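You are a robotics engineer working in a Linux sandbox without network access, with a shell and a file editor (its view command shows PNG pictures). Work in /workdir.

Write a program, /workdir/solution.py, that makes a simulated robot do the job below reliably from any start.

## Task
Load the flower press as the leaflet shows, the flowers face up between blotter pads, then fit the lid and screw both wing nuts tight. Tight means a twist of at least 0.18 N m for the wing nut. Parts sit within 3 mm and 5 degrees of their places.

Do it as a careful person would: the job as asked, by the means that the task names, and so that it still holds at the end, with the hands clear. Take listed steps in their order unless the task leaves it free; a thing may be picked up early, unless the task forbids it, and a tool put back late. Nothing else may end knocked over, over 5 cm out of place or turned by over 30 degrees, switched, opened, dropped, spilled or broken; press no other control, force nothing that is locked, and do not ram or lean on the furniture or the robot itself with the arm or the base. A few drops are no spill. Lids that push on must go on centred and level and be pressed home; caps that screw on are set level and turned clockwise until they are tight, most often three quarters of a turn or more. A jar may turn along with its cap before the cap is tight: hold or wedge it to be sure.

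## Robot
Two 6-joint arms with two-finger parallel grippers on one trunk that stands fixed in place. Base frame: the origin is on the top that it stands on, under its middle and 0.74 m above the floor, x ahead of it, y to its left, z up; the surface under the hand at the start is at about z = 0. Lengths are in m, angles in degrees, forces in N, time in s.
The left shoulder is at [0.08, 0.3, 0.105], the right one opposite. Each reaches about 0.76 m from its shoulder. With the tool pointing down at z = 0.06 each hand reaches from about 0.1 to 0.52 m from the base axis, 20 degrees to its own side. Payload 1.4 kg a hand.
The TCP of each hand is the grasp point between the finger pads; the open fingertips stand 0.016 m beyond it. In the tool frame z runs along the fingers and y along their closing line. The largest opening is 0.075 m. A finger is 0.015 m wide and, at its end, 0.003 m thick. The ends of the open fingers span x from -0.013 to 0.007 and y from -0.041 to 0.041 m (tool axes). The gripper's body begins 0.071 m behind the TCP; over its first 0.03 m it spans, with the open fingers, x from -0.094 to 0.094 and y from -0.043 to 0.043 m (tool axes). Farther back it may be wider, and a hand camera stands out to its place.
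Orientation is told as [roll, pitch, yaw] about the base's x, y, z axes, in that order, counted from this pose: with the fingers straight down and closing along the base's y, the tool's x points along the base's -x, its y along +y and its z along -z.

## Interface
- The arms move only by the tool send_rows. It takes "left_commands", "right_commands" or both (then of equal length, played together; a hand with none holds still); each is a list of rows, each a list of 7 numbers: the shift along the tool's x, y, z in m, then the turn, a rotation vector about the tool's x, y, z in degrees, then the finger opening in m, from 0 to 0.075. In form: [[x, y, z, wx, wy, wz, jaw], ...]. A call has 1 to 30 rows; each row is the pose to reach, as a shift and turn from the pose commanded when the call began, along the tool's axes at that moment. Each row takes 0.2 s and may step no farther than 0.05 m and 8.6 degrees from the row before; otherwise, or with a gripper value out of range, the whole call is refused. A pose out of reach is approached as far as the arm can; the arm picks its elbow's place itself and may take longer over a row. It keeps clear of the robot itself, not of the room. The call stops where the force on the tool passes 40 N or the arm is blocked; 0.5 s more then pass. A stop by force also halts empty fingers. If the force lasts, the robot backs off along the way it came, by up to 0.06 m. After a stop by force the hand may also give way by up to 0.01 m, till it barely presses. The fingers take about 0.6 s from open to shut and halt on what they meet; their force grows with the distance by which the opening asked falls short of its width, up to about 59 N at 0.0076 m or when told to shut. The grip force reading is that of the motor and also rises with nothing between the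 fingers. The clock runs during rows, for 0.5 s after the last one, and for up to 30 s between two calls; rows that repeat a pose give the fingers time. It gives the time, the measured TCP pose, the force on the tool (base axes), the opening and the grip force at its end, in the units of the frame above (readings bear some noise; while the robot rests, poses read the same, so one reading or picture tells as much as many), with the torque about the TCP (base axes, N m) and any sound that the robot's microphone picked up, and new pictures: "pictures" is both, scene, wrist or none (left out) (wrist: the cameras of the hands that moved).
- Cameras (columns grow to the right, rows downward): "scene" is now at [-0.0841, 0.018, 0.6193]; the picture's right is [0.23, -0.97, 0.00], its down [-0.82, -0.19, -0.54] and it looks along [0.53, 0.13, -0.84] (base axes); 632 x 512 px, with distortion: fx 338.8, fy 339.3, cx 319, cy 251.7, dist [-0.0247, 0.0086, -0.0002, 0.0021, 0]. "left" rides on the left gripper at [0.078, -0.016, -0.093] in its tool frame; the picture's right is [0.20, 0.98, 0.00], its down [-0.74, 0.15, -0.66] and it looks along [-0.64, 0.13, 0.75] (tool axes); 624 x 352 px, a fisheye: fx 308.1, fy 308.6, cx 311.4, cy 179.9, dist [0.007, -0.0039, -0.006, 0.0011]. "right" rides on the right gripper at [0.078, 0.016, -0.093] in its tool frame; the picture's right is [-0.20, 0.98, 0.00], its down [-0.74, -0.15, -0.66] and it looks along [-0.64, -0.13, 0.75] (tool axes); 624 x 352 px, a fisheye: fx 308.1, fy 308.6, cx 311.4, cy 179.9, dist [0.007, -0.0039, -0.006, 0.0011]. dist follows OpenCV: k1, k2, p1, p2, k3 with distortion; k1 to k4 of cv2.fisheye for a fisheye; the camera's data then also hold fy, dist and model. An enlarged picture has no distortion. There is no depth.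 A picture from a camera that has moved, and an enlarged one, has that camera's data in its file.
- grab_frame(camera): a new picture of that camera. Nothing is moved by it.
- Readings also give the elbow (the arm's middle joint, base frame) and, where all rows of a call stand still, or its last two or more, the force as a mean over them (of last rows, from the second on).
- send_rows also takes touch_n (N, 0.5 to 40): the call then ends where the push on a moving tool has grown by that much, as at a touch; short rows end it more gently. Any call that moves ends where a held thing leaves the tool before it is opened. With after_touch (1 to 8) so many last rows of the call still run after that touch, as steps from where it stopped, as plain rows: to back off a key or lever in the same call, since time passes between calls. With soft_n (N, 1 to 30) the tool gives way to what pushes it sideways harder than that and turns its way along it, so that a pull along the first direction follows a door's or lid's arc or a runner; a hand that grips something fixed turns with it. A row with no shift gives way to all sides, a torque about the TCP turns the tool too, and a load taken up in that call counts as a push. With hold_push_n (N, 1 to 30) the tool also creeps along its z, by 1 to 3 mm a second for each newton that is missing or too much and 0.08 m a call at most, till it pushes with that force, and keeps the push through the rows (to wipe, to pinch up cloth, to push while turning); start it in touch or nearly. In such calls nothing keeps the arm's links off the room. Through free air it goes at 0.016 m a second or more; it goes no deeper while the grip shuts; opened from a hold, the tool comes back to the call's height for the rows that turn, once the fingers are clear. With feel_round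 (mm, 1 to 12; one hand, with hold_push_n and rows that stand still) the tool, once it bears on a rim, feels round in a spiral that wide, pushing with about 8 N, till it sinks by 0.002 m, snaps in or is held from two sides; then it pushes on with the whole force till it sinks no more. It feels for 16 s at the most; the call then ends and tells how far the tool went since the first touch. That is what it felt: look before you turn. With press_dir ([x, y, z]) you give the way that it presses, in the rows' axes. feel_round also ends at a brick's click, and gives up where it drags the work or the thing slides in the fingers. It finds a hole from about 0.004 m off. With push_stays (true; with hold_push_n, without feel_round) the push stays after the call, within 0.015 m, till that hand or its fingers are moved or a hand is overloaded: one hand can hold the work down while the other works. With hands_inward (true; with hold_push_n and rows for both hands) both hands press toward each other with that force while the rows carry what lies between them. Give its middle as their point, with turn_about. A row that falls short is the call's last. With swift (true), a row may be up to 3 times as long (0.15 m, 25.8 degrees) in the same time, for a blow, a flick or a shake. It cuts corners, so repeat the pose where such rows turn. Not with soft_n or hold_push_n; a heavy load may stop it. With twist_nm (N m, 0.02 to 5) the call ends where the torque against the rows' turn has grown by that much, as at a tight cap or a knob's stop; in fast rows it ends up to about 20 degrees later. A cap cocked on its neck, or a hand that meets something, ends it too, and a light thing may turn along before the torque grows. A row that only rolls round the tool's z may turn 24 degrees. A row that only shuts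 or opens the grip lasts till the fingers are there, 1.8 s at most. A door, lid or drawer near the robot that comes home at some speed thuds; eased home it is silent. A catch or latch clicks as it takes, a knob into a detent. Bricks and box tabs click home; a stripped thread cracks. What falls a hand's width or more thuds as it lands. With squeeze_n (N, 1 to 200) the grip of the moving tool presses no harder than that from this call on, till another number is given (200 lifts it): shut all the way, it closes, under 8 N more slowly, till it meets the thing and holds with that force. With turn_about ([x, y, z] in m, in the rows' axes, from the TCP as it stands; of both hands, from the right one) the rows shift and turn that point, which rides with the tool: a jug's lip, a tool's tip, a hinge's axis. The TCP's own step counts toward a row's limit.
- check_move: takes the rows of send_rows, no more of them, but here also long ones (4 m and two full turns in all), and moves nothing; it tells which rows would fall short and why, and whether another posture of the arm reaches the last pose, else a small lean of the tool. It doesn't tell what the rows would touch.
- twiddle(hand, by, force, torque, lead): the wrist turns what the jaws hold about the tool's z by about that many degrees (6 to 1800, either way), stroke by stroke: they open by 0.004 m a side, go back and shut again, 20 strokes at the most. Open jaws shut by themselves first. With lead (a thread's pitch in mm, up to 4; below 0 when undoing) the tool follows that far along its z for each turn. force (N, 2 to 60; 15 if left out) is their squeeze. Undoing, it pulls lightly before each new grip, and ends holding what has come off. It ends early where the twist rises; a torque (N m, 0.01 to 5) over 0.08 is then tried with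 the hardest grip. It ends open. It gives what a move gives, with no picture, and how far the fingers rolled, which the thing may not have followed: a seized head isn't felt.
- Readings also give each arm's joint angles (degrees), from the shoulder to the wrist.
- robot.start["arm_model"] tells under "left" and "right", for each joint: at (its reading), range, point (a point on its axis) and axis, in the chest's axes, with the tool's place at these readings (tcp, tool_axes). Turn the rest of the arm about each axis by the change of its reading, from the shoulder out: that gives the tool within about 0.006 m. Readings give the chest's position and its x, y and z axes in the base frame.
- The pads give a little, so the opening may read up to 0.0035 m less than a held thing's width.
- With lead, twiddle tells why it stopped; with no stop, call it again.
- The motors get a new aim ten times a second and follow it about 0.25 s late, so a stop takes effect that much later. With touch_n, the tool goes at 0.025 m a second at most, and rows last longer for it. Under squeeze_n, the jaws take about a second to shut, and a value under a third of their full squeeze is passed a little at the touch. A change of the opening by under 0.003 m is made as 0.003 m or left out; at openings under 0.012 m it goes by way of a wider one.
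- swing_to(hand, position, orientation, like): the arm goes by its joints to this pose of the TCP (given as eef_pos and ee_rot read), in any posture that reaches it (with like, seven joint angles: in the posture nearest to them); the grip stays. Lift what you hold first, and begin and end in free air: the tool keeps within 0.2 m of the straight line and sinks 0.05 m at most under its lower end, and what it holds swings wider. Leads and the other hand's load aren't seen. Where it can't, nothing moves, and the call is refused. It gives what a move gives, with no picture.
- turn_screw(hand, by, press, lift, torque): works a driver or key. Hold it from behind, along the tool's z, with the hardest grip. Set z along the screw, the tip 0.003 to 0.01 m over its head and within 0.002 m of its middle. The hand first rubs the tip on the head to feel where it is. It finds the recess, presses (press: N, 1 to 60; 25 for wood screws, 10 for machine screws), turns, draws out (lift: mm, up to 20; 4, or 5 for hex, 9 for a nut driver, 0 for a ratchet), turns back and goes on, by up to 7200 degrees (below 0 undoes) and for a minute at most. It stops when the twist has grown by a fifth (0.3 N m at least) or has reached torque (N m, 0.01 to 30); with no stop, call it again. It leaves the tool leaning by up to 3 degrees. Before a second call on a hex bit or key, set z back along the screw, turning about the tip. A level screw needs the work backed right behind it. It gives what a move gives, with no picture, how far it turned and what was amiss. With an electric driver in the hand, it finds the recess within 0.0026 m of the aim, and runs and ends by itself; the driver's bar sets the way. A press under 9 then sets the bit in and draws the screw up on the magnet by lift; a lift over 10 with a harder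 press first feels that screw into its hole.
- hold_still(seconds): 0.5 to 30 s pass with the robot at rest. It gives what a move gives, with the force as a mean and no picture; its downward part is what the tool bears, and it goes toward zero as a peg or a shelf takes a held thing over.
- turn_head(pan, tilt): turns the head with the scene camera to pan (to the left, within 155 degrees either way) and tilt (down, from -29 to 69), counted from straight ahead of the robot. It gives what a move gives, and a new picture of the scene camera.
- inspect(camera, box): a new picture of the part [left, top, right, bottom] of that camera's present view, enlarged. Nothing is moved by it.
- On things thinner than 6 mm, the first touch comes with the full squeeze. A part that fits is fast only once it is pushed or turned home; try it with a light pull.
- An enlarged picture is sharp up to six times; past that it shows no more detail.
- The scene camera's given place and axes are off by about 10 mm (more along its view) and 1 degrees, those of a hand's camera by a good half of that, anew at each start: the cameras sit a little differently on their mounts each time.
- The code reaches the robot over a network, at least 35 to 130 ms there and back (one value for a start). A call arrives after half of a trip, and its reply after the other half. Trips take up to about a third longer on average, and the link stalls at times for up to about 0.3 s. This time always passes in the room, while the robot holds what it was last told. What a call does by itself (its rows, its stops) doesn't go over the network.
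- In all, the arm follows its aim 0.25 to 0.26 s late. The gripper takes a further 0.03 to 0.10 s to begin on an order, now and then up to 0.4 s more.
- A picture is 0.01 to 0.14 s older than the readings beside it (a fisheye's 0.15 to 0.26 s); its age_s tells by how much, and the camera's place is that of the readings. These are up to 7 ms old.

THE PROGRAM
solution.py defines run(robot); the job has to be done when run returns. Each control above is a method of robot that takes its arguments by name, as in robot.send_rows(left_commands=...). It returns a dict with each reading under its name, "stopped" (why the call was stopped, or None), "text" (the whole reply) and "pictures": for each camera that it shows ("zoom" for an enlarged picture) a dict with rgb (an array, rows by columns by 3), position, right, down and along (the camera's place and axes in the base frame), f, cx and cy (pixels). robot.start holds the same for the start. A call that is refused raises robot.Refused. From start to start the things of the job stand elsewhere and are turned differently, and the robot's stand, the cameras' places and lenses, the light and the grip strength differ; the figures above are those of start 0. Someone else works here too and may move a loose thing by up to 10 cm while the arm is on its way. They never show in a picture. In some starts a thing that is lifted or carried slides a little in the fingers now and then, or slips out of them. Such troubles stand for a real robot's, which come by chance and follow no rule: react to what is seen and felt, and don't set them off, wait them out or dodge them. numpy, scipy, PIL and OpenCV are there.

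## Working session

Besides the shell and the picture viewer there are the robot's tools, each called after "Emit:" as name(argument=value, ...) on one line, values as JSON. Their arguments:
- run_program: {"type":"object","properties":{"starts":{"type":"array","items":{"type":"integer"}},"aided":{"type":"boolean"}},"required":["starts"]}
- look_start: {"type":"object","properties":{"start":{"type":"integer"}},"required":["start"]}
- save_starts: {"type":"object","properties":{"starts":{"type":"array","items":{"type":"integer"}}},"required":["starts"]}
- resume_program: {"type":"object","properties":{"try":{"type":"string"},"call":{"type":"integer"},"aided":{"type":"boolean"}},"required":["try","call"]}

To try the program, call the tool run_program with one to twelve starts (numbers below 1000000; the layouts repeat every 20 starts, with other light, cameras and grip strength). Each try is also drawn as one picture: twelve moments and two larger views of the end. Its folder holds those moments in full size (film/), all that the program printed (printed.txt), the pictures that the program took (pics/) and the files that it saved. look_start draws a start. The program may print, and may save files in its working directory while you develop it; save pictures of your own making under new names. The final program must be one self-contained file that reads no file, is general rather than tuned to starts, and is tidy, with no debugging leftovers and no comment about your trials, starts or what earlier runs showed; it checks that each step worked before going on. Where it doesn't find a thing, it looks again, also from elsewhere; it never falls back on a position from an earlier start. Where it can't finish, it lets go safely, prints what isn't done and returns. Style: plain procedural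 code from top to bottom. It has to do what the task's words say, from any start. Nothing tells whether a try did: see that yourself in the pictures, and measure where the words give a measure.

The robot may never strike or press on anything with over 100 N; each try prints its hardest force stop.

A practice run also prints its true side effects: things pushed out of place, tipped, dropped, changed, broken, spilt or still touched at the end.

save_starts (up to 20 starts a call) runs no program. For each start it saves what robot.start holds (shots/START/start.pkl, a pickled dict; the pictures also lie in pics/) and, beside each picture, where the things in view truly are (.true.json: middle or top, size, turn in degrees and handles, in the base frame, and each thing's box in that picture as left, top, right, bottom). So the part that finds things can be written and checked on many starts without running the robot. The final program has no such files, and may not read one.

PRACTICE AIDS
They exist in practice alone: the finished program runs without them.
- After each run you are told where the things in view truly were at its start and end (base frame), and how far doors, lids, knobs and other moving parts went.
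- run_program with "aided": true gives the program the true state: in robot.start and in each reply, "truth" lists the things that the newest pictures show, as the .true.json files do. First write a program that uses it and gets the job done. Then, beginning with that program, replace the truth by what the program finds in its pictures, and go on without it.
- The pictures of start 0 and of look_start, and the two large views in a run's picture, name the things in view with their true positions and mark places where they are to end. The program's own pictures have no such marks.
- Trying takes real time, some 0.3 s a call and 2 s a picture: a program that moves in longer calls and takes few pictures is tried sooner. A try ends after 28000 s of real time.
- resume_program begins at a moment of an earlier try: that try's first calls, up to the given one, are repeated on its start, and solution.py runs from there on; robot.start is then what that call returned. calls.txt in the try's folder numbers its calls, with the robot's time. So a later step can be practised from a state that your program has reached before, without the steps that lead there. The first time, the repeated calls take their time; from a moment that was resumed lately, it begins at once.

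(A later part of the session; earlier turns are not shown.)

```bash
cd /workdir && cat src/50_calib.py src/55_bench.py
```

```text
# ---------------------------------------------------------------- first survey and calibration

LOOSE = (0.012, 0.012, 0.012, 5 * DEG, 5 * DEG, 5 * DEG)
BENCH, BENCH_HALF = np.array([0.35, 0.15, 0.0]), (0.27, 0.50)


def board_tint(view, points):
    """The commonest hue among the brighter of these points, which is the board's."""
    pixels = project(view, points.reshape(-1, 1, 3))
    smooth = [cv2.GaussianBlur(channel, (0, 0), 1.5) for channel in (view.red, view.yellow, view.light)]
    red, yellow, light, clear = (sample(channel, pixels)[:, 0] for channel in smooth + [view.clear])
    keep = (clear > 0.99) & (light >= np.median(light[clear > 0.99]))
    hues = np.c_[red, yellow][keep][::max(1, keep.sum() // 1500)]
    near = np.abs(hues[:, None] - hues[None]).max(-1) < 0.04
    return np.median(hues[near[near.sum(1).argmax()]], 0)


def find_slabs(look, kind, count, avoid=(), top=None, least=0.6):
    """Looks for slabs of a kind that lie on the bench, or at about the height top."""
    wide = look(box_corners(BENCH_HALF[0] + 0.05, BENCH_HALF[1] + 0.05, 0, 0.02) + BENCH)
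    found = []

    def new(T):
        return not any(np.all(np.abs(apply(inverse(other), T[:3, 3])[:2]) < (0.08, 0.02))
                       for other in [*avoid, *(fit.T for fit in found)])

    for guess in slab_candidates(wide, kind, BENCH, *BENCH_HALF, top or RESTING_TOP[kind], count + 5):
        if len(found) < count and new(guess) and guess[0, 3] < job.back[0]:
            view = look(apply(guess, box_corners(0.125, 0.06, -0.02, 0.08)))
            fit = fit_slab(view, kind, guess, LOOSE, WIDE_SEARCH)
            if fit.share > least and fit.count > 60 and new(fit.T):
                found.append(fit)
    return found


def first_survey():
    """Finds base, lid and pads; what the scene camera saw of them goes into the calibration."""
    job.scene_tint = None
    middle = ground_grid((0.33, 0.03), 0.15, 0.2, BOARD_TOP, 0.006)
    job.scene_tint = board_tint(scene_view(middle.reshape(-1, 3)), middle)
    job.marks, job.sightings, job.back = [], [], (0.55, 0.0)
    for kind, count in (("lid", 1), ("base", 1), ("pad", 4)):
        fits = find_slabs(scene_view, kind, count, [mark.T for mark in job.marks])
        if not fits:
            raise Trouble("the %s was not found" % kind)
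        for fit in fits:
            job.marks.append(Bag(kind=kind, T=level(*fit.T[:2, 3], RESTING_TOP[kind], heading(fit.T))))
            add_sighting(None, job.scene_given, len(job.marks) - 1, fit)
    adjust()


def add_sighting(arm, camera, index, fit):
    noise = np.diag(np.array([3e-4] * 3 + [0.08 * DEG] * 3) ** 2)
    covariance = np.linalg.inv(fit.information + np.eye(6)) + noise
    job.sightings.append(Bag(arm=arm, index=index, seen=inverse(camera) @ fit.T,
                             joints=arm and (arm.motor.copy(), arm.slack.copy()),
                             whiten=np.linalg.cholesky(np.linalg.inv(covariance)).T))


def eye(arm, motor, slack, errors):
    """Where a hand's camera would be with these errors."""
    T = chain(arm.model, links(arm, motor, slack, errors))[0]
    return stand(arm, errors) @ T @ nudged(arm.mount, errors[10:16])


def sight_fingertips(arm, views):
    """Finds the ends of the open fingers, which stay dark in all of the hand's pictures."""
    view = Bag(lens=arm.lens, T=arm.eye)
    light = np.max([v.light for v in views], 0)
    arm.tips = []
    for side in (-1, 1):
        end = np.array([FINGER_END[0], side * (OPEN / 2 + FINGER_END[1]), TIP])
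        expected, ahead = project(view, [end, end + (0.001, 0, 0.001)])
        grid = expected + np.stack(np.meshgrid(np.arange(-35, 35, 0.25), np.arange(-35, 50, 0.25)), -1)
        patch = sample(light, grid)
        dark = patch < 0.65 * np.percentile(patch[-80:], 10) + 0.35 * np.percentile(patch[:140], 50)
        labels = cv2.connectedComponents(dark.astype(np.uint8))[1]
        if dark[-1].any():
            finger = grid[labels == np.bincount(labels[-1][dark[-1]]).argmax()]
            outward = unit(ahead - expected)
            far = finger @ outward
            middle = finger[far > far.max() - 1.0].mean(0)
            arm.tips.append((end, middle + outward * (far.max() - middle @ outward)))


def adjust():
    """Finds the errors of arms and cameras, and the slabs' places, that best explain all sightings."""
    size, scene_spread = len(ERROR_MEAN), np.array([0.01] * 3 + [1 * DEG] * 3)

    def unpack(x):
        marks = [level(px, py, mark.T[2, 3], yaw) for mark, (px, py, yaw) in zip(job.marks, x[2 * size + 6:].reshape(-1, 3))]
        return {"left": x[:size], "right": x[size:2 * size]}, x[2 * size:2 * size + 6], marks

    def misses(x):
        errors, scene, marks = unpack(x)
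        terms = [(e - ERROR_MEAN) / ERROR_SPREAD for e in errors.values()] + [scene / scene_spread]
        for arm in job.arms:
            camera = nudged(arm.mount, errors[arm.name][10:16])
            terms += [(project(Bag(lens=arm.lens, T=camera), end) - pixel) / 0.5 for end, pixel in arm.tips]
        cameras = {}
        for s in job.sightings:
            key = s.arm and s.joints[0].tobytes()
            if key not in cameras:
                cameras[key] = eye(s.arm, *s.joints, errors[s.arm.name]) if s.arm else nudged(job.scene_given, scene)
            miss = s.whiten @ gap(cameras[key] @ s.seen, marks[s.index])
            terms.append(miss / (1 + miss @ miss / 16) ** 0.25)
        return np.concatenate(terms)

    start = np.r_[job.left.errors, job.right.errors, job.scene_errors,
                  np.ravel([(*mark.T[:2, 3], heading(mark.T)) for mark in job.marks])]
    result = least_squares(misses, start, method="lm", x_scale=0.01, ftol=1e-4)
    errors, job.scene_errors, marks = unpack(result.x)
    for arm in job.arms:
        set_errors(arm, errors[arm.name])
    for mark, T in zip(job.marks, marks):
        mark.T = T
    job.misfit = np.linalg.norm(result.fun[-6 * len(job.sightings):].reshape(-1, 6), axis=1)


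def swing_view(view):
    """Turns a hand camera's assumed pose till the slabs' colours lie where the slabs are."""
    maps = {kind: cv2.GaussianBlur((2 * likeness(view, kind) - 1) * view.clear, (0, 0), 3) for kind in ("pad", "lid")}
    groups = []
    for mark in job.marks:
        length, width, _ = SLAB[mark.kind]
        for grow, sign in ((-0.007, 1), (0.009, -1)):
            rim = ([(x * length, y * (width + grow), 0) for x in np.linspace(-0.9, 0.9, 7) for y in (-1, 1)]
                   + [(x * (length + grow), y * width, 0) for x in (-1, 1) for y in (-0.6, 0, 0.6)])
            groups.append((maps["pad" if mark.kind == "pad" else "lid"], apply(mark.T, rim) - view.T[:3, 3], sign))
    best = np.zeros(3)
    for step, count in ((1.5 * DEG, 6), (0.5 * DEG, 2)):
        ticks = np.arange(-count, count + 1) * step
        turns = best + np.stack(np.meshgrid(ticks, ticks, ticks), -1).reshape(-1, 3)
        spins = np.array([spin(turn) for turn in turns])
        score = sum(sign * sample(image, project(view, rays @ spins + view.T[:3, 3])).sum(1)
                    for image, rays, sign in groups)
        best = turns[(score - 100 * (turns ** 2).sum(1)).argmax()]
    view.T = nudged(view.T, np.r_[0, 0, 0, best])


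def sight_marks(arm, views):
    """Adds what a hand's camera sees of the slabs to the sightings."""
    view = hand_view(arm)
    if arm.tint is None:
        base = next(mark.T for mark in job.marks if mark.kind == "base")
        arm.tint = board_tint(view, ground_grid(base[:2, 3] - (0.03, 0.12), 0.12, 0.16, BOARD_TOP, 0.005))
        view = hand_view(arm)
    views.append(view)
    swing_view(view)
    count = 0
    for index, mark in enumerate(job.marks):
        if np.linalg.norm(mark.T[:3, 3] - view.T[:3, 3]) < 0.45:
            fit = fit_slab(view, mark.kind, mark.T, LOOSE)
            if fit.share > 0.75 and fit.count > 55:
                add_sighting(arm, view.T, index, fit)
                count += 1
    return count


def view_pose(arm, target, yaw, lean=0.0, roll=0.0, height=TRAVEL_Z, ahead=24 * DEG):
    """A pose at this height from which the hand's camera sees the target above the fingertips."""
    R = hand_axes(yaw, lean, roll)
    ray, offset = R @ (-np.sin(ahead), 0.1 * -np.sign(arm.mount[1, 3]), np.cos(ahead)), R @ arm.mount[:3, 3]
    return pose(R, target - ray * (target[2] - height - offset[2]) / ray[2] - offset)


def calibrate():
    """Shows each hand's camera the slabs from several postures."""
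    base, lid = (next(mark.T[:3, 3] for mark in job.marks if mark.kind == kind) for kind in ("base", "lid"))
    pads = sorted((mark.T[:3, 3] for mark in job.marks if mark.kind == "pad"), key=lambda p: p[0])
    rack, kit = np.mean(pads, 0), (2 * base + lid) / 3
    plans = {"left": [(kit + (0, 0.05, 0), -60, 22, 0, 0.16), (rack, -85, 0, 0, 0.12), (rack, 0, 0, 0, 0.12),
                      (rack, 80, 0, 0, 0.10), (pads[0], -60, 0, 0, 0.07), (pads[-1], -90, 0, 0, 0.07),
                      (rack, -90, 15, 0, 0.08), (rack, 70, 15, 10, 0.12), (pads[-1], -10, 20, 0, 0.10),
                      (base + (0, 0.05, 0), -90, 0, 0, 0.13), (base - (0, 0.04, 0), -90, 0, 0, 0.13),
                      (kit, -10, 0, 0, 0.13), (kit, 45, 0, 0, 0.13)],
             "right": [(kit, 55, 32, 0, 0.16), (kit, 90, 25, 0, 0.14), (kit, 30, 25, 0, 0.14),
                       (base, 70, 42, 0, 0.17), (base - (0, 0.05, 0), 100, 10, 0, 0.13),
                       (base - (0, 0.05, 0), 60, 12, -15, 0.13), (kit, 75, 38, 15, 0.13),
                       (base - (0, 0.03, 0), 120, 25, 0, 0.14), (base - (0, 0.03, 0), 0, 15, 25, 0.14)]}
    for arm in job.arms:
        good, views = 0, []
        for target, yaw, lean, roll, height in plans[arm.name]:
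            goal = leaned(arm, view_pose(arm, target, yaw * DEG, lean * DEG, roll * DEG, height), 25 * DEG,
                          margin=5 * DEG)
            if goal is None:
                continue
            try:
                travel(arm, goal, 0.135 if good < 2 or arm is job.right else height, exact=True, pictures="wrist")
            except Mishap:
                back_off(arm)
                continue
            if sight_marks(arm, views):
                good += 1
                if good in (1, 2, 4, 7):
                    adjust()
        if good < 4:
            raise Trouble("the %s arm could not be calibrated" % arm.name)
        sight_fingertips(arm, views)
        adjust()
        park(arm)


def set_up(robot):
    job.robot = robot
    job.arms = job.left, job.right = [make_arm(name, robot.start) for name in ("left", "right")]
    job.scene_given = camera_pose(robot.start["pictures"]["scene"])
    job.scene_lens = lens_of(robot.start["pictures"]["scene"])
    job.scene_errors, job.travel_z = np.zeros(6), TRAVEL_Z


# ---------------------------------------------------------------- what lies on the bench

def lookouts():
    """Ways to look at the bench, each more thorough than the last; they take points and give a view."""
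    yield scene_view
    for arm in job.arms:
        park(arm)
    yield scene_view
    for arm, places in ((job.left, ((0.4, 0.1), (0.18, 0.05), (0.45, 0.35), (0.25, 0.45))),
                        (job.right, ((0.42, -0.1), (0.25, -0.1), (0.35, -0.3)))):
        for place in places:
            goal = leaned(arm, view_pose(arm, np.r_[place, 0], azimuth(arm, place), 10 * DEG, height=0.15), 30 * DEG)
            if goal is not None:
                travel(arm, goal, exact=True, jaw=OPEN)
                yield lambda points: hand_view(arm, points)
        park(arm)


def survey(look):
    """Brings the lists of loose flowers and nuts up to date wherever the bench can be seen."""
    centre, half = np.array([0.33, 0.06, 0.0]), (0.28, 0.42)
    view = look(box_corners(*half, 0, 0.02) + centre)
    hide(view, apply(job.press, box_corners(0.1, 0.028, 0, job.stack + FLOWER_H * bool(job.layer))))
    for side in job.nuts_on:
        hide(view, apply(job.press, box_corners(0.02, 0.02, job.stack, job.stack + 0.03) + (side * BOLT_X, 0, 0)))
    seen = []
    for kind, count in job.wanted.items():
        found = (spots(view, "brass", centre, half, 0.015, 0.009, 0.25) if kind == "nut"
                 else spots(view, kind, centre, half, 0.013, 0.017, 0.35))
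        found = [spot for spot in found if spot.p[0] < job.back[0] + 0.04 and failures_at(spot.p) < 6
                 and all(apart(spot.p, thing.p) > 0.026 for thing in seen if kind == "nut")]
        seen += [Bag(kind=kind, **vars(spot)) for spot in found[:count]]
    hidden = [thing for thing in job.things if all(apart(thing.p, other.p) > 0.03 for other in seen)
              and sample(view.clear, project(view, ring(0.025, 0, 8) + thing.p)[:, None]).min() < 0.5]
    job.things = seen + hidden
    keep("survey", view, things=job.things)


def failures_at(place, arm=None):
    return sum(apart(place, other) < 0.02 and arm in (None, name) for other, name in job.failures)


def find_thing(kind):
    """The loose flower of this colour, or the nut, that is easiest to take."""
    def doubt(thing):
        return failures_at(thing.p) + 10 * max(0, (0.35 if kind == "nut" else 0.62) - thing.score)

    best = None
    for patience, look in enumerate(lookouts()):
        survey(look)
        best = min((thing for thing in job.things if thing.kind == kind), default=None,
                   key=lambda thing: apart(thing.p, job.left.points[0]) + 0.2 * doubt(thing))
        if best is not None and doubt(best) <= 3 * patience:
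            return best
    if best is None:
        raise Trouble("no %s was found" % (kind if kind == "nut" else kind + " flower"))
    return best


def map_board():
    """Notes the places that lie well within the spread of the kit, and so on its board."""
    places = [thing.p[:2] for thing in job.things if thing.score > 0.6] + [mark.T[:2, 3] for mark in job.marks]
    places += [T[:2, 3] for T in job.slabs["pad"]]
    hull = cv2.convexHull(np.array(places, np.float32))
    grid = ground_grid(np.mean(places, 0), 0.3, 0.3, BOARD_TOP, 0.005).reshape(-1, 3)
    job.board = grid[[cv2.pointPolygonTest(hull, (float(x), float(y)), True) > 0.022 for x, y, _ in grid]]


def slab_points(kind, z):
    length, width, _ = SLAB[kind]
    return np.array([(x, y, z) for x in np.linspace(-length, length, 19) for y in np.linspace(-width, width, 7)])


def bolt_points():
    return apply(job.press, [(x, 0, z) for x in (-BOLT_X, BOLT_X) for z in np.linspace(0, BOLT_TOP - RESTING_TOP["base"], 13)])


def obstacles(ignore=None):
    """Points all over what stands on the bench."""
    points = [bolt_points(), apply(job.press, np.vstack([slab_points("base", 0), slab_points("pad", job.stack)]))]
    points += [apply(T, slab_points(kind, 0)) for kind, poses in job.slabs.items() for T in poses]
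    points += [apply(job.press, ring(0.017, BOLT_TOP - 0.005, 16) + (side * BOLT_X, 0, 0)) for side in job.nuts_on]
    for thing in job.things + job.layer:
        if thing is not ignore:
            radius, z = (0.016, 0.008) if thing.kind == "nut" else (FLOWER_R, 0.004)
            points += [ring(radius, z, 16) + thing.p, ring(radius / 2, z, 6) + thing.p]
    return np.vstack(points)


def hand_gap(T, jaw, points):
    """How near a hand comes to these points; what lies between the open fingers counts as clear."""
    x, y, z = apply(inverse(T), points[points[:, 2] > apply(T, HAND_CORNERS)[:, 2].min() - 0.002]).T
    up, aside = TIP - z, np.abs(y)
    body = np.max([np.abs(x) - 0.1, aside - 0.045, z + 0.071], 0)
    roots = np.max([np.abs(x + 0.05) - 0.045, aside - jaw / 2 - 0.03, z + 0.055], 0)
    fingers = np.max([-up, x - 0.007, -0.8 * (x + 0.005 + 0.7 * up), 0.012 - aside, aside - jaw / 2 - 0.003 - 0.27 * up], 0)
    return np.min([body, roots, fingers], initial=1.0)


def leaflet_gap(arm, T, jaw):
    """How near a hand and its wrist come to the leaflet, which leans away behind the kit."""
    wrist = apply(T, WRIST)
    motor = wrist - 0.016 * UP + 0.11 * unit((wrist - arm.points[0]) * [1, 1, 0])
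    corners = [(x, side * (jaw / 2 + 0.03), -0.055) for x in (-0.094, 0.0) for side in (-1, 1)] + [(0.1, 0, -0.075)]
    x, y, z = np.vstack([apply(T, corners), motor]).T
    return np.maximum(0.82 * (job.back[0] + 0.7 * z - x), job.back[1] - y).min()


def crowding(arm, T, jaw, points):
    """A cost that grows as a hand in this pose gets close to other things."""
    near, leaflet = hand_gap(T, jaw, points), leaflet_gap(arm, T, jaw)
    return sum(slope * max(0, room - gap_) for gap_, room, slope in
               ((near, 0.008, 100), (near, 0.002, 500), (leaflet, 0.018, 150), (leaflet, 0.006, 500)))


def free_place():
    """A clear place on the board that both hands reach well."""
    room = cKDTree(obstacles()[:, :2]).query(job.board[:, :2])[0]
    far = np.max([np.linalg.norm(job.board[:, :2] - arm.points[0][:2], axis=1) for arm in job.arms], 0)
    press = np.linalg.norm(np.maximum(np.abs(apply(inverse(job.press), job.board))[:, :2] - SLAB["base"][:2], 0), axis=1)
    cost = (0.1 * far + np.maximum(0, far - 0.42) + 8 * np.maximum(0, 0.04 - room) + 2 * np.maximum(0, 0.07 - press)
            + 0.02 * np.array([failures_at(place) for place in job.board]))
    return job.board[cost.argmin()]


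def hand_over(place, tip_z, yaw, lean=0.0):
    """The tool's pose with the lowest corners of its fingertips at a height, round a place."""
    R = hand_axes(yaw, lean)
    grip = np.r_[place[:2], tip_z + 0.003 + 0.005 * np.sin(abs(lean))]
    return pose(R, grip - R @ (0, 0, TIP - 0.003))


def first_in_reach(arm, options, margin=6 * DEG):
    """The cheapest of these grips that the arm can take and lift from; or None."""
    return next((grip for grip in sorted(options, key=lambda grip: grip.cost)
                 if all(reach(arm, raised(grip.T, dz), margin) is not None for dz in (0.035, 0))), None)


def easiest_grip(arm, place, tip_z, jaw, leans, ignore=None, dislike=lambda yaw: 0.0):
    """The best pose for a hand round a place, with its cost; or None."""
    points, way, options = obstacles(ignore), azimuth(arm, place), []
    for turn in np.arange(-120, 121, 5) * DEG:
        for lean in leans:
            T = hand_over(place, tip_z, way + turn, lean)
            cost = 0.1 * abs(turn) + 2 * lean + 0.8 * (lean > 0 or arm is job.right) + dislike(way + turn)
            options.append(Bag(T=T, arm=arm, cost=cost + crowding(arm, T, jaw, points)))
    return first_in_reach(arm, options)


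def carry(arm, goal):
    """Takes a small thing to a pose by the lowest way that leads clear of the press and its bolts."""
    here, points, bolts = tool(arm), obstacles(), bolt_points()
    z = max(here[2, 3] + 0.02, goal[2, 3], 0.062)
    side = np.sign(apply(inverse(job.press), arm.points[0])[1])
    corner, gate, middle = apply(job.press, [(0.17, 0.09 * side, 0), (-0.005, 0.075 * side, 0), (-0.005, 0, 0)])
    for via in ([], [middle], [gate, middle], [corner, gate, middle], [middle, gate]):
        way = [raised(here, z - here[2, 3])] + [pose(goal[:3, :3], np.r_[p[:2], z]) for p in [*via, goal[:3, 3]]]
        poses = [nudged(a, gap(b, a) * share) for a, b in zip(way, way[1:]) for share in np.linspace(0, 1, 25)]
        if (all(hand_gap(T, arm.width, points) > 0.006 and leaflet_gap(arm, T, arm.width) > 0.006
                and min(apart(apply(T, (0, 0, TIP)), bolt) for bolt in bolts[::13]) > 0.027 for T in poses)
                and all(reach(arm, T) is not None for T in way)):
            dbg("low way", len(via))
            return move(arm, way + [goal], step=0.025, exact=True)
    travel(arm, goal, step=0.025, exact=True)


def lean_of(T):
    return np.arcsin(T[:3, 2] @ (np.cos(facing(T)), np.sin(facing(T)), 0))


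def put_aside(arm, dislike=lambda yaw: 0.0):
    """Sets down on a clear place whatever small thing a hand still holds, and lifts the hand clear."""
    if arm.jaw == 0 and arm.width > 0.008:
        grip = easiest_grip(arm, free_place(), BOARD_TOP + 0.003, FLOWER_JAW, [lean_of(tool(arm))], dislike=dislike)
        try:
            if grip is not None:
                travel(arm, above(arm, grip.T, 0.018), step=0.025, exact=True)
                approach(arm, grip.T, 0.002)
        except Mishap:
            pass
    back_off(arm)


def tip_over(arm, lean, extent):
    """Swings the hand to a far lean, low over a clear part of the board, and lets its load fall over.

    Extent is how far the load reaches below the fingertips.
    """
    points, bolts, options = obstacles(), bolt_points()[::13], []
    room, board = cKDTree(points[:, :2]), cKDTree(job.board[:, :2])
    height = max(0.005 - (HAND_CORNERS @ hand_axes(0, lean).T)[:, 2].min(), extent + 0.002 + TIP * np.cos(lean))
    for place in job.board[::7]:
        for yaw in np.arange(0, 360, 15) * DEG:
            T = pose(hand_axes(yaw, lean), place + height * UP)
            landing, body, wrist = apply(T, [(0, 0, 0), (0, 0, -0.11), WRIST])
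            cost = 100 * max(0, 0.055 - room.query(landing[:2])[0]) + 10 * board.query(body[:2])[0] + failures_at(place)
            if cost < 4 and 0.16 < apart(wrist, arm.points[0]) < 0.45 and min(apart(wrist, bolt) for bolt in bolts) > 0.11:
                options.append(Bag(T=T, cost=cost + crowding(arm, T, FLOWER_JAW, points)))
    for option in sorted(options, key=lambda option: option.cost):
        high = raised(option.T, job.travel_z - option.T[2, 3])
        upright = leaned(arm, pose(hand_axes(facing(high)), high[:3, 3]), 20 * DEG)
        if option.cost < 5 and upright is not None and all(reach(arm, T, 5 * DEG) is not None for T in (option.T, high)):
            dbg("tip over at", option.T[:3, 3], "yaw %.0f cost %.1f" % (facing(high) / DEG, option.cost))
            travel(arm, upright, step=0.025)
            move(arm, [high, raised(option.T, 0.02)], 0.02)
            move(arm, [raised(tool(arm), option.T[2, 3] - tool(arm)[2, 3])], 0.005)
            dbg("release", mm(gap(option.T, tool(arm))), arm.width, arm.reply[arm.name + "_contact_force"])
            set_jaw(arm, FLOWER_JAW)
            return move(arm, [high, upright], 0.02)
    raise Mishap("there is no room to turn it over")


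def back_off(arm):
    """Opens the fingers a little and lifts the hand clear."""
    if arm.jaw < arm.width - 0.001 or arm.jaw == 0:
        set_jaw(arm, min(OPEN, arm.width + 0.016))
    way = way_up(arm, tool(arm), job.travel_z)
    try:
        if way:
            move(arm, way, step=0.015)
    except Mishap:
        pass
    get_in_step(arm)


def attempts(count, what):
    """Counts the attempts at a step, and gives the step up after the last."""
    yield from range(count)
    raise Trouble(what)
```

```bash
cd /workdir && cat src/60_slabs.py src/70_flowers.py
```

```text
# ---------------------------------------------------------------- the press, its pads and its lid

NEAR = (0.004, 0.004, 0.001, 0.3 * DEG, 0.3 * DEG, 2 * DEG)
ON_TOP = (0.003, 0.003, 0.003, 2 * DEG, 2 * DEG, 2 * DEG)
HELD = (0.006, 0.006, 0.004, 6 * DEG, 6 * DEG, 4 * DEG)


def set_press(T):
    """Notes the base's pose, with its x the way the left hand faces when it works there."""
    way = azimuth(job.left, T[:2, 3]) - 20 * DEG
    job.press = level(*T[:2, 3], RESTING_TOP["base"], way + wrap(heading(T) - way, np.pi))


def stack_top():
    return RESTING_TOP["base"] + job.stack


def find_press():
    """Looks for a press that has been moved, by the slab on its top."""
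    for look in lookouts():
        loose = [T for poses in job.slabs.values() for T in poses]
        for fit in find_slabs(look, job.top_kind, 2, loose, stack_top(), 0.45):
            if abs(fit.T[2, 3] - stack_top()) < 0.012:
                set_press(fit.T)
                park(job.right)
                return
    raise Trouble("the press was not found")


def look_at_press():
    """Finds the base anew with the left hand's camera, and gives the view."""
    arm = job.left
    park(job.right)
    for _ in attempts(3, "the press could not be made out"):
        goal = hand_over(apply(job.press, (-0.073, -0.02, 0)), job.travel_z - TIP, heading(job.press) + 11 * DEG)
        travel(arm, leaned(arm, goal, 30 * DEG) if reach(arm, goal) is None else goal, exact=True, jaw=arm.jaw and OPEN)
        view = hand_view(arm, apply(job.press, box_corners(0.115, 0.05, -0.015, 0.075)))
        keep("press", view, T=job.press, stack=job.stack)
        rim = Bag(**vars(view))
        if job.stack:
            hide(rim, apply(job.press, box_corners(0.1, 0.028, 0, job.stack + FLOWER_H)), 4)
        for side in job.nuts_on:
            hide(rim, apply(job.press, box_corners(0.017, 0.017, job.stack, job.stack + 0.028) + (side * BOLT_X, 0, 0)))
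        for spread, searches in ((NEAR, SEARCH), (3 * np.array(NEAR), WIDE_SEARCH)):
            fit = fit_slab(rim, "base", job.press, spread, searches, bolts_from=job.stack)
            dbg("press %.2f" % fit.share, fit.count, mm(gap(fit.T, job.press)))
            if fit.share > 0.7 and fit.count > 30:
                set_press(fit.T)
                return view
        find_press()


def next_slab(kind):
    """The pose of the loose pad or lid that is to go on next."""
    if not job.slabs[kind]:
        for look in lookouts():
            job.slabs[kind] = [fit.T for fit in find_slabs(look, kind, 1, [job.press])]
            if job.slabs[kind]:
                break
        else:
            raise Trouble("the %s was not found" % kind)
        park(job.right)
    job.slabs[kind].sort(key=lambda T: -T[0, 3])
    return job.slabs[kind].pop(0)


def over_press(kind, hold, underside):
    """The tool's pose that holds the slab level and true to the bolts, with its underside at a height."""
    T = level(*job.press[:2, 3], underside + SLAB[kind][2], heading(job.press))
    return T @ level(0, 0, 0, 0 if hold[0, 0] < 0 else np.pi) @ inverse(hold)


def slab_grip(kind, T):
    """The pose in which the left hand best takes a resting slab across its width."""
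    arm, points, options = job.left, obstacles(), []
    floor = BOARD_TOP if T[2, 3] - SLAB[kind][2] > 0.004 else 0.0
    slope = np.arcsin(T[2, 0]) * (tilt(T) > 2 * DEG)
    for yaw, sense in ((heading(T), 1), (heading(T) + np.pi, -1)):
        for shift in np.arange(-0.04, 0.041, 0.01):
            for lean in np.array([0, 7, 14, 21]) * DEG:
                place = apply(T, (shift, 0, 0))
                tip_z = max(place[2] - (0.0075 if kind == "pad" else 0.0095), floor + 0.0015)
                grip = hand_over(place, tip_z, yaw, lean + sense * slope)
                hover, down = (over_press(kind, inverse(grip) @ T, z) for z in (BOLT_TOP + 0.018, stack_top()))
                cost = (20 * abs(shift) + 3 * lean + 0.1 * abs(wrap(yaw - heading(job.press)))
                        + crowding(arm, grip, OPEN, points) + crowding(arm, down, OPEN, bolt_points())
                        + 10 * (reach(arm, hover) is None))
                options.append(Bag(T=grip, cost=cost))
    grip = first_in_reach(arm, options, 4 * DEG)
    if grip is None:
        raise Mishap("the %s lies out of reach" % kind)
    dbg("grip cost %.1f" % grip.cost, mm(apply(inverse(T), grip.T[:3, 3])), "tilt %.0f yaw %.0f" % (tilt(grip.T) / DEG, facing(grip.T) / DEG))
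    return grip.T


def holds_slab(kind):
    return job.left.jaw == 0 and abs(job.left.width - 2 * SLAB[kind][1] + 0.001) < 0.004


def take_slab(kind, T):
    """Picks up a pad or the lid; gives its pose in the hand and the pose in which it was taken."""
    arm, grip = job.left, slab_grip(kind, T)
    for looks in range(3):
        travel(arm, above(arm, grip, 0.035), exact=True, jaw=OPEN)
        view = hand_view(arm, apply(T, box_corners(0.11, 0.04, -0.005, 0.005)))
        fit = fit_slab(view, kind, T, LOOSE, WIDE_SEARCH)
        keep("take_" + kind, view, T0=T, T=fit.T)
        dbg("take", kind, "%.2f" % fit.share, fit.count, mm(gap(fit.T, T)))
        if fit.share < 0.65:
            raise Mishap("the %s is no longer where it was" % kind)
        T, grip = fit.T, slab_grip(kind, fit.T)
        if np.linalg.norm(gap(grip, tool(arm))[3:]) < 20 * DEG:
            break
    approach(arm, grip, 0.0012, 0.016, span=0.04)
    set_jaw(arm, 0.0, squeeze_n=25)
    dbg("width", arm.width, arm.reply["left_grasp_force"])
    if not holds_slab(kind):
        raise Mishap("the %s was not gripped" % kind)
    return inverse(tool(arm)) @ T, tool(arm)


def slab_in_hand(kind, hold):
    """Looks how the held slab sits in the hand now."""
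    arm, tip = job.left, pose(p=(0, 0, TIP - 0.004))
    if not holds_slab(kind):
        raise Mishap("the %s slipped out" % kind)
    view, fits = hand_view(arm, apply(tool(arm) @ hold, box_corners(0.115, 0.035, -0.015, 0.015))), []
    for shift, pitch in ((0, 0), (0, 9), (0, -9), (0.012, 0), (-0.012, 0), (0, 18), (0, -18)):
        slid = nudged(tip, np.array([shift, 0, 0, 0, pitch * DEG, 0])) @ inverse(tip)
        fits.append(fit_slab(view, kind, tool(arm) @ slid @ hold, HELD, WIDE_SEARCH))
        if fits[-1].share > 0.8:
            break
    fit = max(fits, key=lambda fit: fit.share)
    keep("held_" + kind, view, T0=tool(arm) @ hold, T=fit.T)
    dbg("held", kind, "%.2f" % fit.share, fit.count, len(fits), mm(gap(fit.T, tool(arm) @ hold)))
    if fit.share < 0.6:
        raise Mishap("the %s has slid in the hand" % kind)
    return inverse(tool(arm)) @ fit.T


def swing_over(goal, **options):
    """Carries a held slab to a pose above the bolts; a wide turn is made well clear of the leaflet."""
    arm = job.left
    here, via = tool(arm), np.r_[arm.points[0][:2] + (0.25, 0.02), TRAVEL_Z + 0.004]
    way = way_up(arm, here, via[2])
    if abs(wrap(facing(here) - facing(goal))) > 45 * DEG:
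        way += [T for T in (pose(here[:3, :3], via), pose(goal[:3, :3], via)) if reach(arm, T) is not None]
    move(arm, way + way_up(arm, goal, TRAVEL_Z)[::-1] + [goal], 0.025, **options)


def fit_over_bolts(kind, hold):
    """Carries the held slab to the press, threads it on both bolts and sets it down."""
    arm = job.left
    swing_over(above(arm, over_press(kind, hold, BOLT_TOP + 0.003), 0.011), exact=True)
    for attempt in range(6):
        hold = slab_in_hand(kind, hold)
        aside = 0.0012 * (attempt > 1) * np.array([np.cos(attempt * np.pi / 2), np.sin(attempt * np.pi / 2), 0, 0, 0, 0])
        approach(arm, nudged(over_press(kind, hold, BOLT_TOP + 0.003), aside), 0.0005, 0.009, hold[:3, 3], BOLT_X)
        move(arm, [raised(tool(arm), -0.012)], 0.003)
        dbg("first", mm(gap(over_press(kind, hold, BOLT_TOP - 0.009) @ hold, tool(arm) @ hold)))
        hold = slab_in_hand(kind, hold)
        if apply(tool(arm) @ hold, [(x, 0, -SLAB[kind][2]) for x in (-BOLT_X, BOLT_X)])[:, 2].max() < BOLT_TOP - 0.004:
            break
        dbg("MISSED")
        keep("scene_miss", scene_view(apply(job.press, box_corners(0.125, 0.06, -0.02, 0.08))), T=tool(arm) @ hold, press=job.press)
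        move(arm, [raised(tool(arm), 0.015), above(arm, over_press(kind, hold, BOLT_TOP + 0.003), 0.011)], 0.005, exact=True)
    else:
        raise Mishap("the %s would not go over the bolts" % kind)
    bed = job.top + (0.002 if job.stack == 0 else 0.0008 + FLOWER_H * bool(job.layer))
    move(arm, [raised(tool(arm), over_press(kind, hold, bed)[2, 3] - tool(arm)[2, 3])], 0.005)
    dbg("down", mm(gap(over_press(kind, hold, bed) @ hold, tool(arm) @ hold)))
    set_jaw(arm, 0.07)
    move(arm, [raised(tool(arm), 0.015)], 0.005)


def put_back(kind, grip):
    """Takes a slab that is still in the hand back to where it was picked up."""
    try:
        if holds_slab(kind):
            swing_over(raised(grip, 0.02))
            move(job.left, [raised(grip, 0.003)], 0.005)
    except Mishap:
        pass


def slab_is_on(kind):
    """Looks whether a new slab lies true on the stack, and notes it if so."""
    below = job.stack
    job.stack += SLAB[kind][2] + FLOWER_H * bool(job.layer)
    view = look_at_press()
    fit = fit_slab(view, kind, raised(job.press, job.stack), ON_TOP, holes=False)
    off = gap(fit.T, raised(job.press, job.stack))
    dbg("on top", kind, "%.2f" % fit.share, fit.count, mm(off))
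    if fit.share < 0.7 or np.abs(off[:2]).max() > 0.003 or abs(off[2]) > 0.004 or tilt(fit.T) > 3 * DEG:
        job.stack = below
        return False
    job.top, job.top_kind, job.layer = fit.T[2, 3], kind, []
    return True


def add_slab(kind):
    """Puts a pad or the lid on the stack."""
    colour = job.layer and job.layer[0].kind
    for attempt in attempts(6, "the %s could not be fitted" % kind):
        grip = None
        try:
            if attempt and colour:
                add_flowers(colour)
            elif attempt or job.stack == 0:
                look_at_press()
            hold, grip = take_slab(kind, next_slab(kind))
            fit_over_bolts(kind, hold)
        except Mishap as mishap:
            dbg("MISHAP", mishap)
            keep("scene_mishap", scene_view(box_corners(0.2, 0.3, 0, 0.02) + (0.33, 0.2, 0)))
            if grip is not None:
                put_back(kind, grip)
            back_off(job.left)
        if grip is not None and slab_is_on(kind):
            return


# ---------------------------------------------------------------- flowers

LYING = (0.006, 0.006, 0.005, 20 * DEG, 20 * DEG, 1e-3)
LEVEL = (0.004, 0.004, 0.0002, 0.5 * DEG, 0.5 * DEG, 1e-3)
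LAID = (0.004, 0.004, 0.0003, 10 * DEG, 10 * DEG, 1e-3)
PINCHED = (0.004, 0.004, 0.001, 8 * DEG, 8 * DEG, 1e-3)
FLOWER_MIDDLE = np.array([0, 0, FLOWER_H / 2])
FLOWER_SQUEEZE = 3
LEANS = np.arange(0, 31, 5) * DEG
SCOOP_LEAN, FLIP_LEAN = 40 * DEG, -65 * DEG


def hide_bolts(view, above_z):
    for x in (-BOLT_X, BOLT_X):
        hide(view, apply(job.press, box_corners(0.0035, 0.0035, above_z - RESTING_TOP["base"],
                                                BOLT_TOP - RESTING_TOP["base"]) + (x, 0, 0)))


def flower_view(arm, T):
    view = hand_view(arm, box_corners(0.04, 0.04, -0.008, 0.015) + T[:3, 3])
    hide_bolts(view, T[2, 3] + FLOWER_H)
    return view


def see_flower(arm, colour, T, spread):
    """Fits a loose flower near this pose in a close picture from a hand."""
    view = flower_view(arm, T)
    near = spots(view, colour, T[:3, 3], (0.022, 0.022), T[2, 3] + 0.005, 0.017, 0.3)
    fit = fit_flower(view, colour, pose(T[:3, :3], np.r_[near[0].p[:2], T[2, 3]]), spread) if near else None
    keep("flower", view, T0=T, T=fit and fit.T, colour=colour)
    if fit:
        dbg("see", colour, "%.2f %.2f" % (fit.cover, fit.snug), fit.face_down, fit.anchored, mm(gap(fit.T, T)[:3]), mm(fit.T[:3, 3]), "tilt %.0f" % (tilt(fit.T) / DEG))
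    if fit is None or fit.cover < 0.8 or fit.snug < (0.4 if fit.anchored else 0.6):
        raise Mishap("the flower is no longer where it was")
    z = min((0, BOARD_TOP, RESTING_TOP["lid"], RESTING_TOP["pad"], job.top), key=lambda z: abs(z - fit.T[2, 3]))
    if tilt(fit.T) < 8 * DEG and abs(z - fit.T[2, 3]) < 0.0035:
        fit.T = fit_flower(view, colour, pose(p=np.r_[fit.T[:2, 3], z]), LEVEL).T
    return fit


def flower_in_hand(arm, colour, hold):
    """Looks how the held flower, which the fingers squash a little, sits in the hand now."""
    if arm.width < 0.02:
        raise Mishap("the flower slipped out")
    T, across = tool(arm) @ hold, hold[1, :3]
    view = flower_view(arm, T)
    fit = fit_flower(view, colour, T, PINCHED, np.eye(3) - np.outer(across, across) * (1 - arm.width / FLOWER_R / 2))
    keep("heldflower", view, T0=T, T=fit.T, colour=colour, hold=hold, width=arm.width)
    dbg("in hand %.2f %.2f" % (fit.cover, fit.snug), fit.face_down, fit.anchored, mm(gap(fit.T, T)))
    return inverse(tool(arm)) @ fit.T if fit.cover > 0.75 and fit.snug > (0.3 if fit.anchored else 0.6) else hold


def flower_grip(arm, flower, T, face_down=False):
    """The way in which a hand takes a flower: a tilted one across its slope, one face down with a far lean."""
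    tilted, middle, now = tilt(T) > 8 * DEG, apply(T, FLOWER_MIDDLE), facing(tool(arm))
    tip_z = max(BOARD_TOP + 0.0005, middle[2] - 0.003) if tilted else T[2, 3] + 0.002
    close, failures = apart(tool(arm)[:3, 3], middle) < 0.04, failures_at(middle, arm.name)

    def dislike(yaw):
        slope = abs(T[:3, 2] @ (-np.sin(yaw), np.cos(yaw), 0)) * tilted
        return (12 * slope + 0.5 * close * abs(wrap(yaw - now)) + 0.6 * failures
                + 0.2 * min(failures, 1) * np.cos(2 * yaw + 2 * failures))

    scoop = face_down and not tilted and easiest_grip(arm, middle, tip_z, FLOWER_JAW, [SCOOP_LEAN], flower, dislike)
    return scoop if scoop and scoop.cost < 5 else easiest_grip(arm, middle, tip_z, FLOWER_JAW, LEANS, flower, dislike)


def look_at_flower(arm, flower):
    """Takes the hand over a flower; gives the flower's fit and the pose in which to take it."""
    fit = Bag(T=pose(p=flower.p - FLOWER_MIDDLE), face_down=False)
    for looks in range(4):
        grip = flower_grip(arm, flower, fit.T, fit.face_down)
        if grip is None:
            raise Mishap("the flower lies out of reach")
        if looks == 3 or looks and np.linalg.norm(gap(grip.T, tool(arm))[3:]) < 12 * DEG:
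            return fit, grip.T
        travel(arm, above(arm, grip.T, 0.03), None if apart(tool(arm)[:3, 3], flower.p) > 0.04 else 0,
               exact=True, jaw=FLOWER_JAW)
        fit = see_flower(arm, flower.kind, fit.T, LAID if flower.p[2] > job.top else LYING)
        flower.p = apply(fit.T, FLOWER_MIDDLE)


def pinch_flower(arm, T):
    """Shuts the fingers lightly on a flower; gives its pose in the hand."""
    width = set_jaw(arm, 0.0, squeeze_n=FLOWER_SQUEEZE)
    dbg("width", width, arm.reply[arm.name + "_grasp_force"])
    if not 0.026 < width < 0.042:
        raise Mishap("the flower was not gripped")
    hold = inverse(tool(arm)) @ T
    hold[1, 3] -= apply(hold, FLOWER_MIDDLE)[1]
    return hold


def flower_goal(hold, place, R):
    """The tool's pose, with these axes, in which the held flower hangs just over a place."""
    rim = apply(hold, np.vstack([ring(0.017, 0), ring(0.017, FLOWER_H)]))
    lowest = (np.vstack([rim, box_corners(0.005, 0.02, 0, TIP)]) @ R.T)[:, 2].min()
    return pose(R, np.r_[place[:2] - (R @ apply(hold, FLOWER_MIDDLE))[:2], place[2] + 0.0012 - lowest])


def set_flower_down(arm, colour, hold, place, R, tolerance):
    """Carries the held flower to a place, with the hand's axes R, and lets it go there."""
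    carry(arm, above(arm, flower_goal(hold, place, R), 0.018))
    hold = flower_in_hand(arm, colour, hold)
    approach(arm, flower_goal(hold, place, R), tolerance)
    set_jaw(arm, FLOWER_JAW - 0.004)
    move(arm, [raised(tool(arm), 0.02)], 0.008)


def pass_flower(arm, colour, hold):
    """Lays the held flower flat on the board where the left hand can take it straight."""
    place, lean = free_place(), lean_of(tool(arm))
    grip = easiest_grip(arm, place, BOARD_TOP + 0.002, FLOWER_JAW, [lean])
    if grip is None:
        raise Mishap("there is no way to put the flower down")
    dbg("pass to", place, "lean %.0f" % (lean / DEG))
    set_flower_down(arm, colour, hold, place, grip.T[:3, :3], 0.002)
    job.things.append(Bag(kind=colour, p=place + FLOWER_MIDDLE, score=1.0))


def fetch_flower(flower, place):
    """Brings a flower to its place on the pad, or first to where the left hand can take it straight.

    Tells whether the pad is to be looked at again.
    """
    grips = [flower_grip(arm, flower, pose(p=flower.p - FLOWER_MIDDLE)) for arm in job.arms]
    grips = grips[:1] if flower.p[2] > job.top and grips[0] else grips
    arm = min(filter(None, grips), key=lambda grip: grip.cost, default=Bag(arm=job.left)).arm
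    dbg("flower", flower.kind, flower.p, "%.2f" % flower.score, arm.name, [g and round(float(g.cost), 1) for g in grips], len(job.things))
    try:
        park(job.right if arm is job.left else job.left)
        fit, grip = look_at_flower(arm, flower)
        approach(arm, grip, 0.0014, 0.014)
        hold = pinch_flower(arm, fit.T)
        job.things = [thing for thing in job.things if thing is not flower]
        if arm is job.left and tilt(hold) < 6 * DEG and tilt(grip) < 3 * DEG and not fit.face_down:
            set_flower_down(arm, flower.kind, hold, place, hand_axes(heading(job.press)), 0.0007)
            return True
        if tilt(grip) > LEANS[-1] + DEG:
            tip_over(arm, FLIP_LEAN, FLOWER_R)
            park(arm)
        else:
            pass_flower(arm, flower.kind, hold)
        return flower.p[2] > job.top
    except Mishap as mishap:
        dbg("MISHAP", mishap)
        job.failures.append((flower.p, arm.name))
        job.things = [thing for thing in job.things if thing is not flower]
        put_aside(arm)
        return arm is job.left


def look_at_layer(colour):
    """Looks at the top pad; gives the places that are still empty and the flowers that lie amiss."""
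    view, top = look_at_press(), raised(job.press, job.stack)
    near = [spot.p for spot in spots(view, colour, top[:3, 3], (0.12, 0.12), top[2, 3] + 0.005, 0.017, 0.45)
            if np.all(np.abs(apply(inverse(top), spot.p)[:2]) < SLAB["pad"][:2])]
    bare = Bag(**vars(view))
    for p in near:
        hide(bare, flower_parts()[0] * 1.1 + p - FLOWER_MIDDLE)
    pad = fit_slab(bare, "pad", top, ON_TOP, holes=False)
    dbg("pad %.2f" % pad.share, pad.count, mm(gap(pad.T, top)))
    if pad.share > 0.6:
        top = nudged(top, gap(pad.T, top) * (0.5, 0.5, 1, 0, 0, 0.5))
    places = [apply(top, (k * SPOT_PITCH, 0, 0)) for k in (-1, 1, 0)]
    job.top, job.layer, strays = top[2, 3], [], []
    hide_bolts(view, job.top + FLOWER_H)
    for p in near:
        fit = fit_flower(view, colour, pose(p=np.r_[p[:2], job.top]), LAID)
        flower = Bag(kind=colour, p=apply(fit.T, FLOWER_MIDDLE), score=1.0)
        off = min(apart(flower.p, place) for place in places)
        dbg("  laid %.2f %.2f" % (fit.cover, fit.snug), fit.face_down, fit.anchored, mm(apply(inverse(top), flower.p)[:2]), "tilt %.0f" % (tilt(fit.T) / DEG))
        (job.layer if off < 0.0018 and tilt(fit.T) < 10 * DEG and not fit.face_down else strays).append(flower)
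    job.wanted[colour] = 3 - len(job.layer)
    return [place for place in places if all(apart(flower.p, place) > 0.01 for flower in job.layer)], strays


def add_flowers(colour):
    """Lays three flowers of a colour on the top pad, and sets right any that lie amiss."""
    changed = True
    for _ in attempts(24, "the %s flowers could not all be laid" % colour):
        try:
            if changed:
                empty, strays = look_at_layer(colour)
            if not empty:
                return
            if strays:
                job.things += strays
                fetch_flower(strays[0], min(empty, key=lambda place: apart(place, strays[0].p)))
                job.things = [thing for thing in job.things if all(thing is not stray for stray in strays)]
            else:
                changed = fetch_flower(find_thing(colour), empty[0])
        except Mishap as mishap:
            dbg("MISHAP outer", mishap)
            for arm in job.arms:
                back_off(arm)
```

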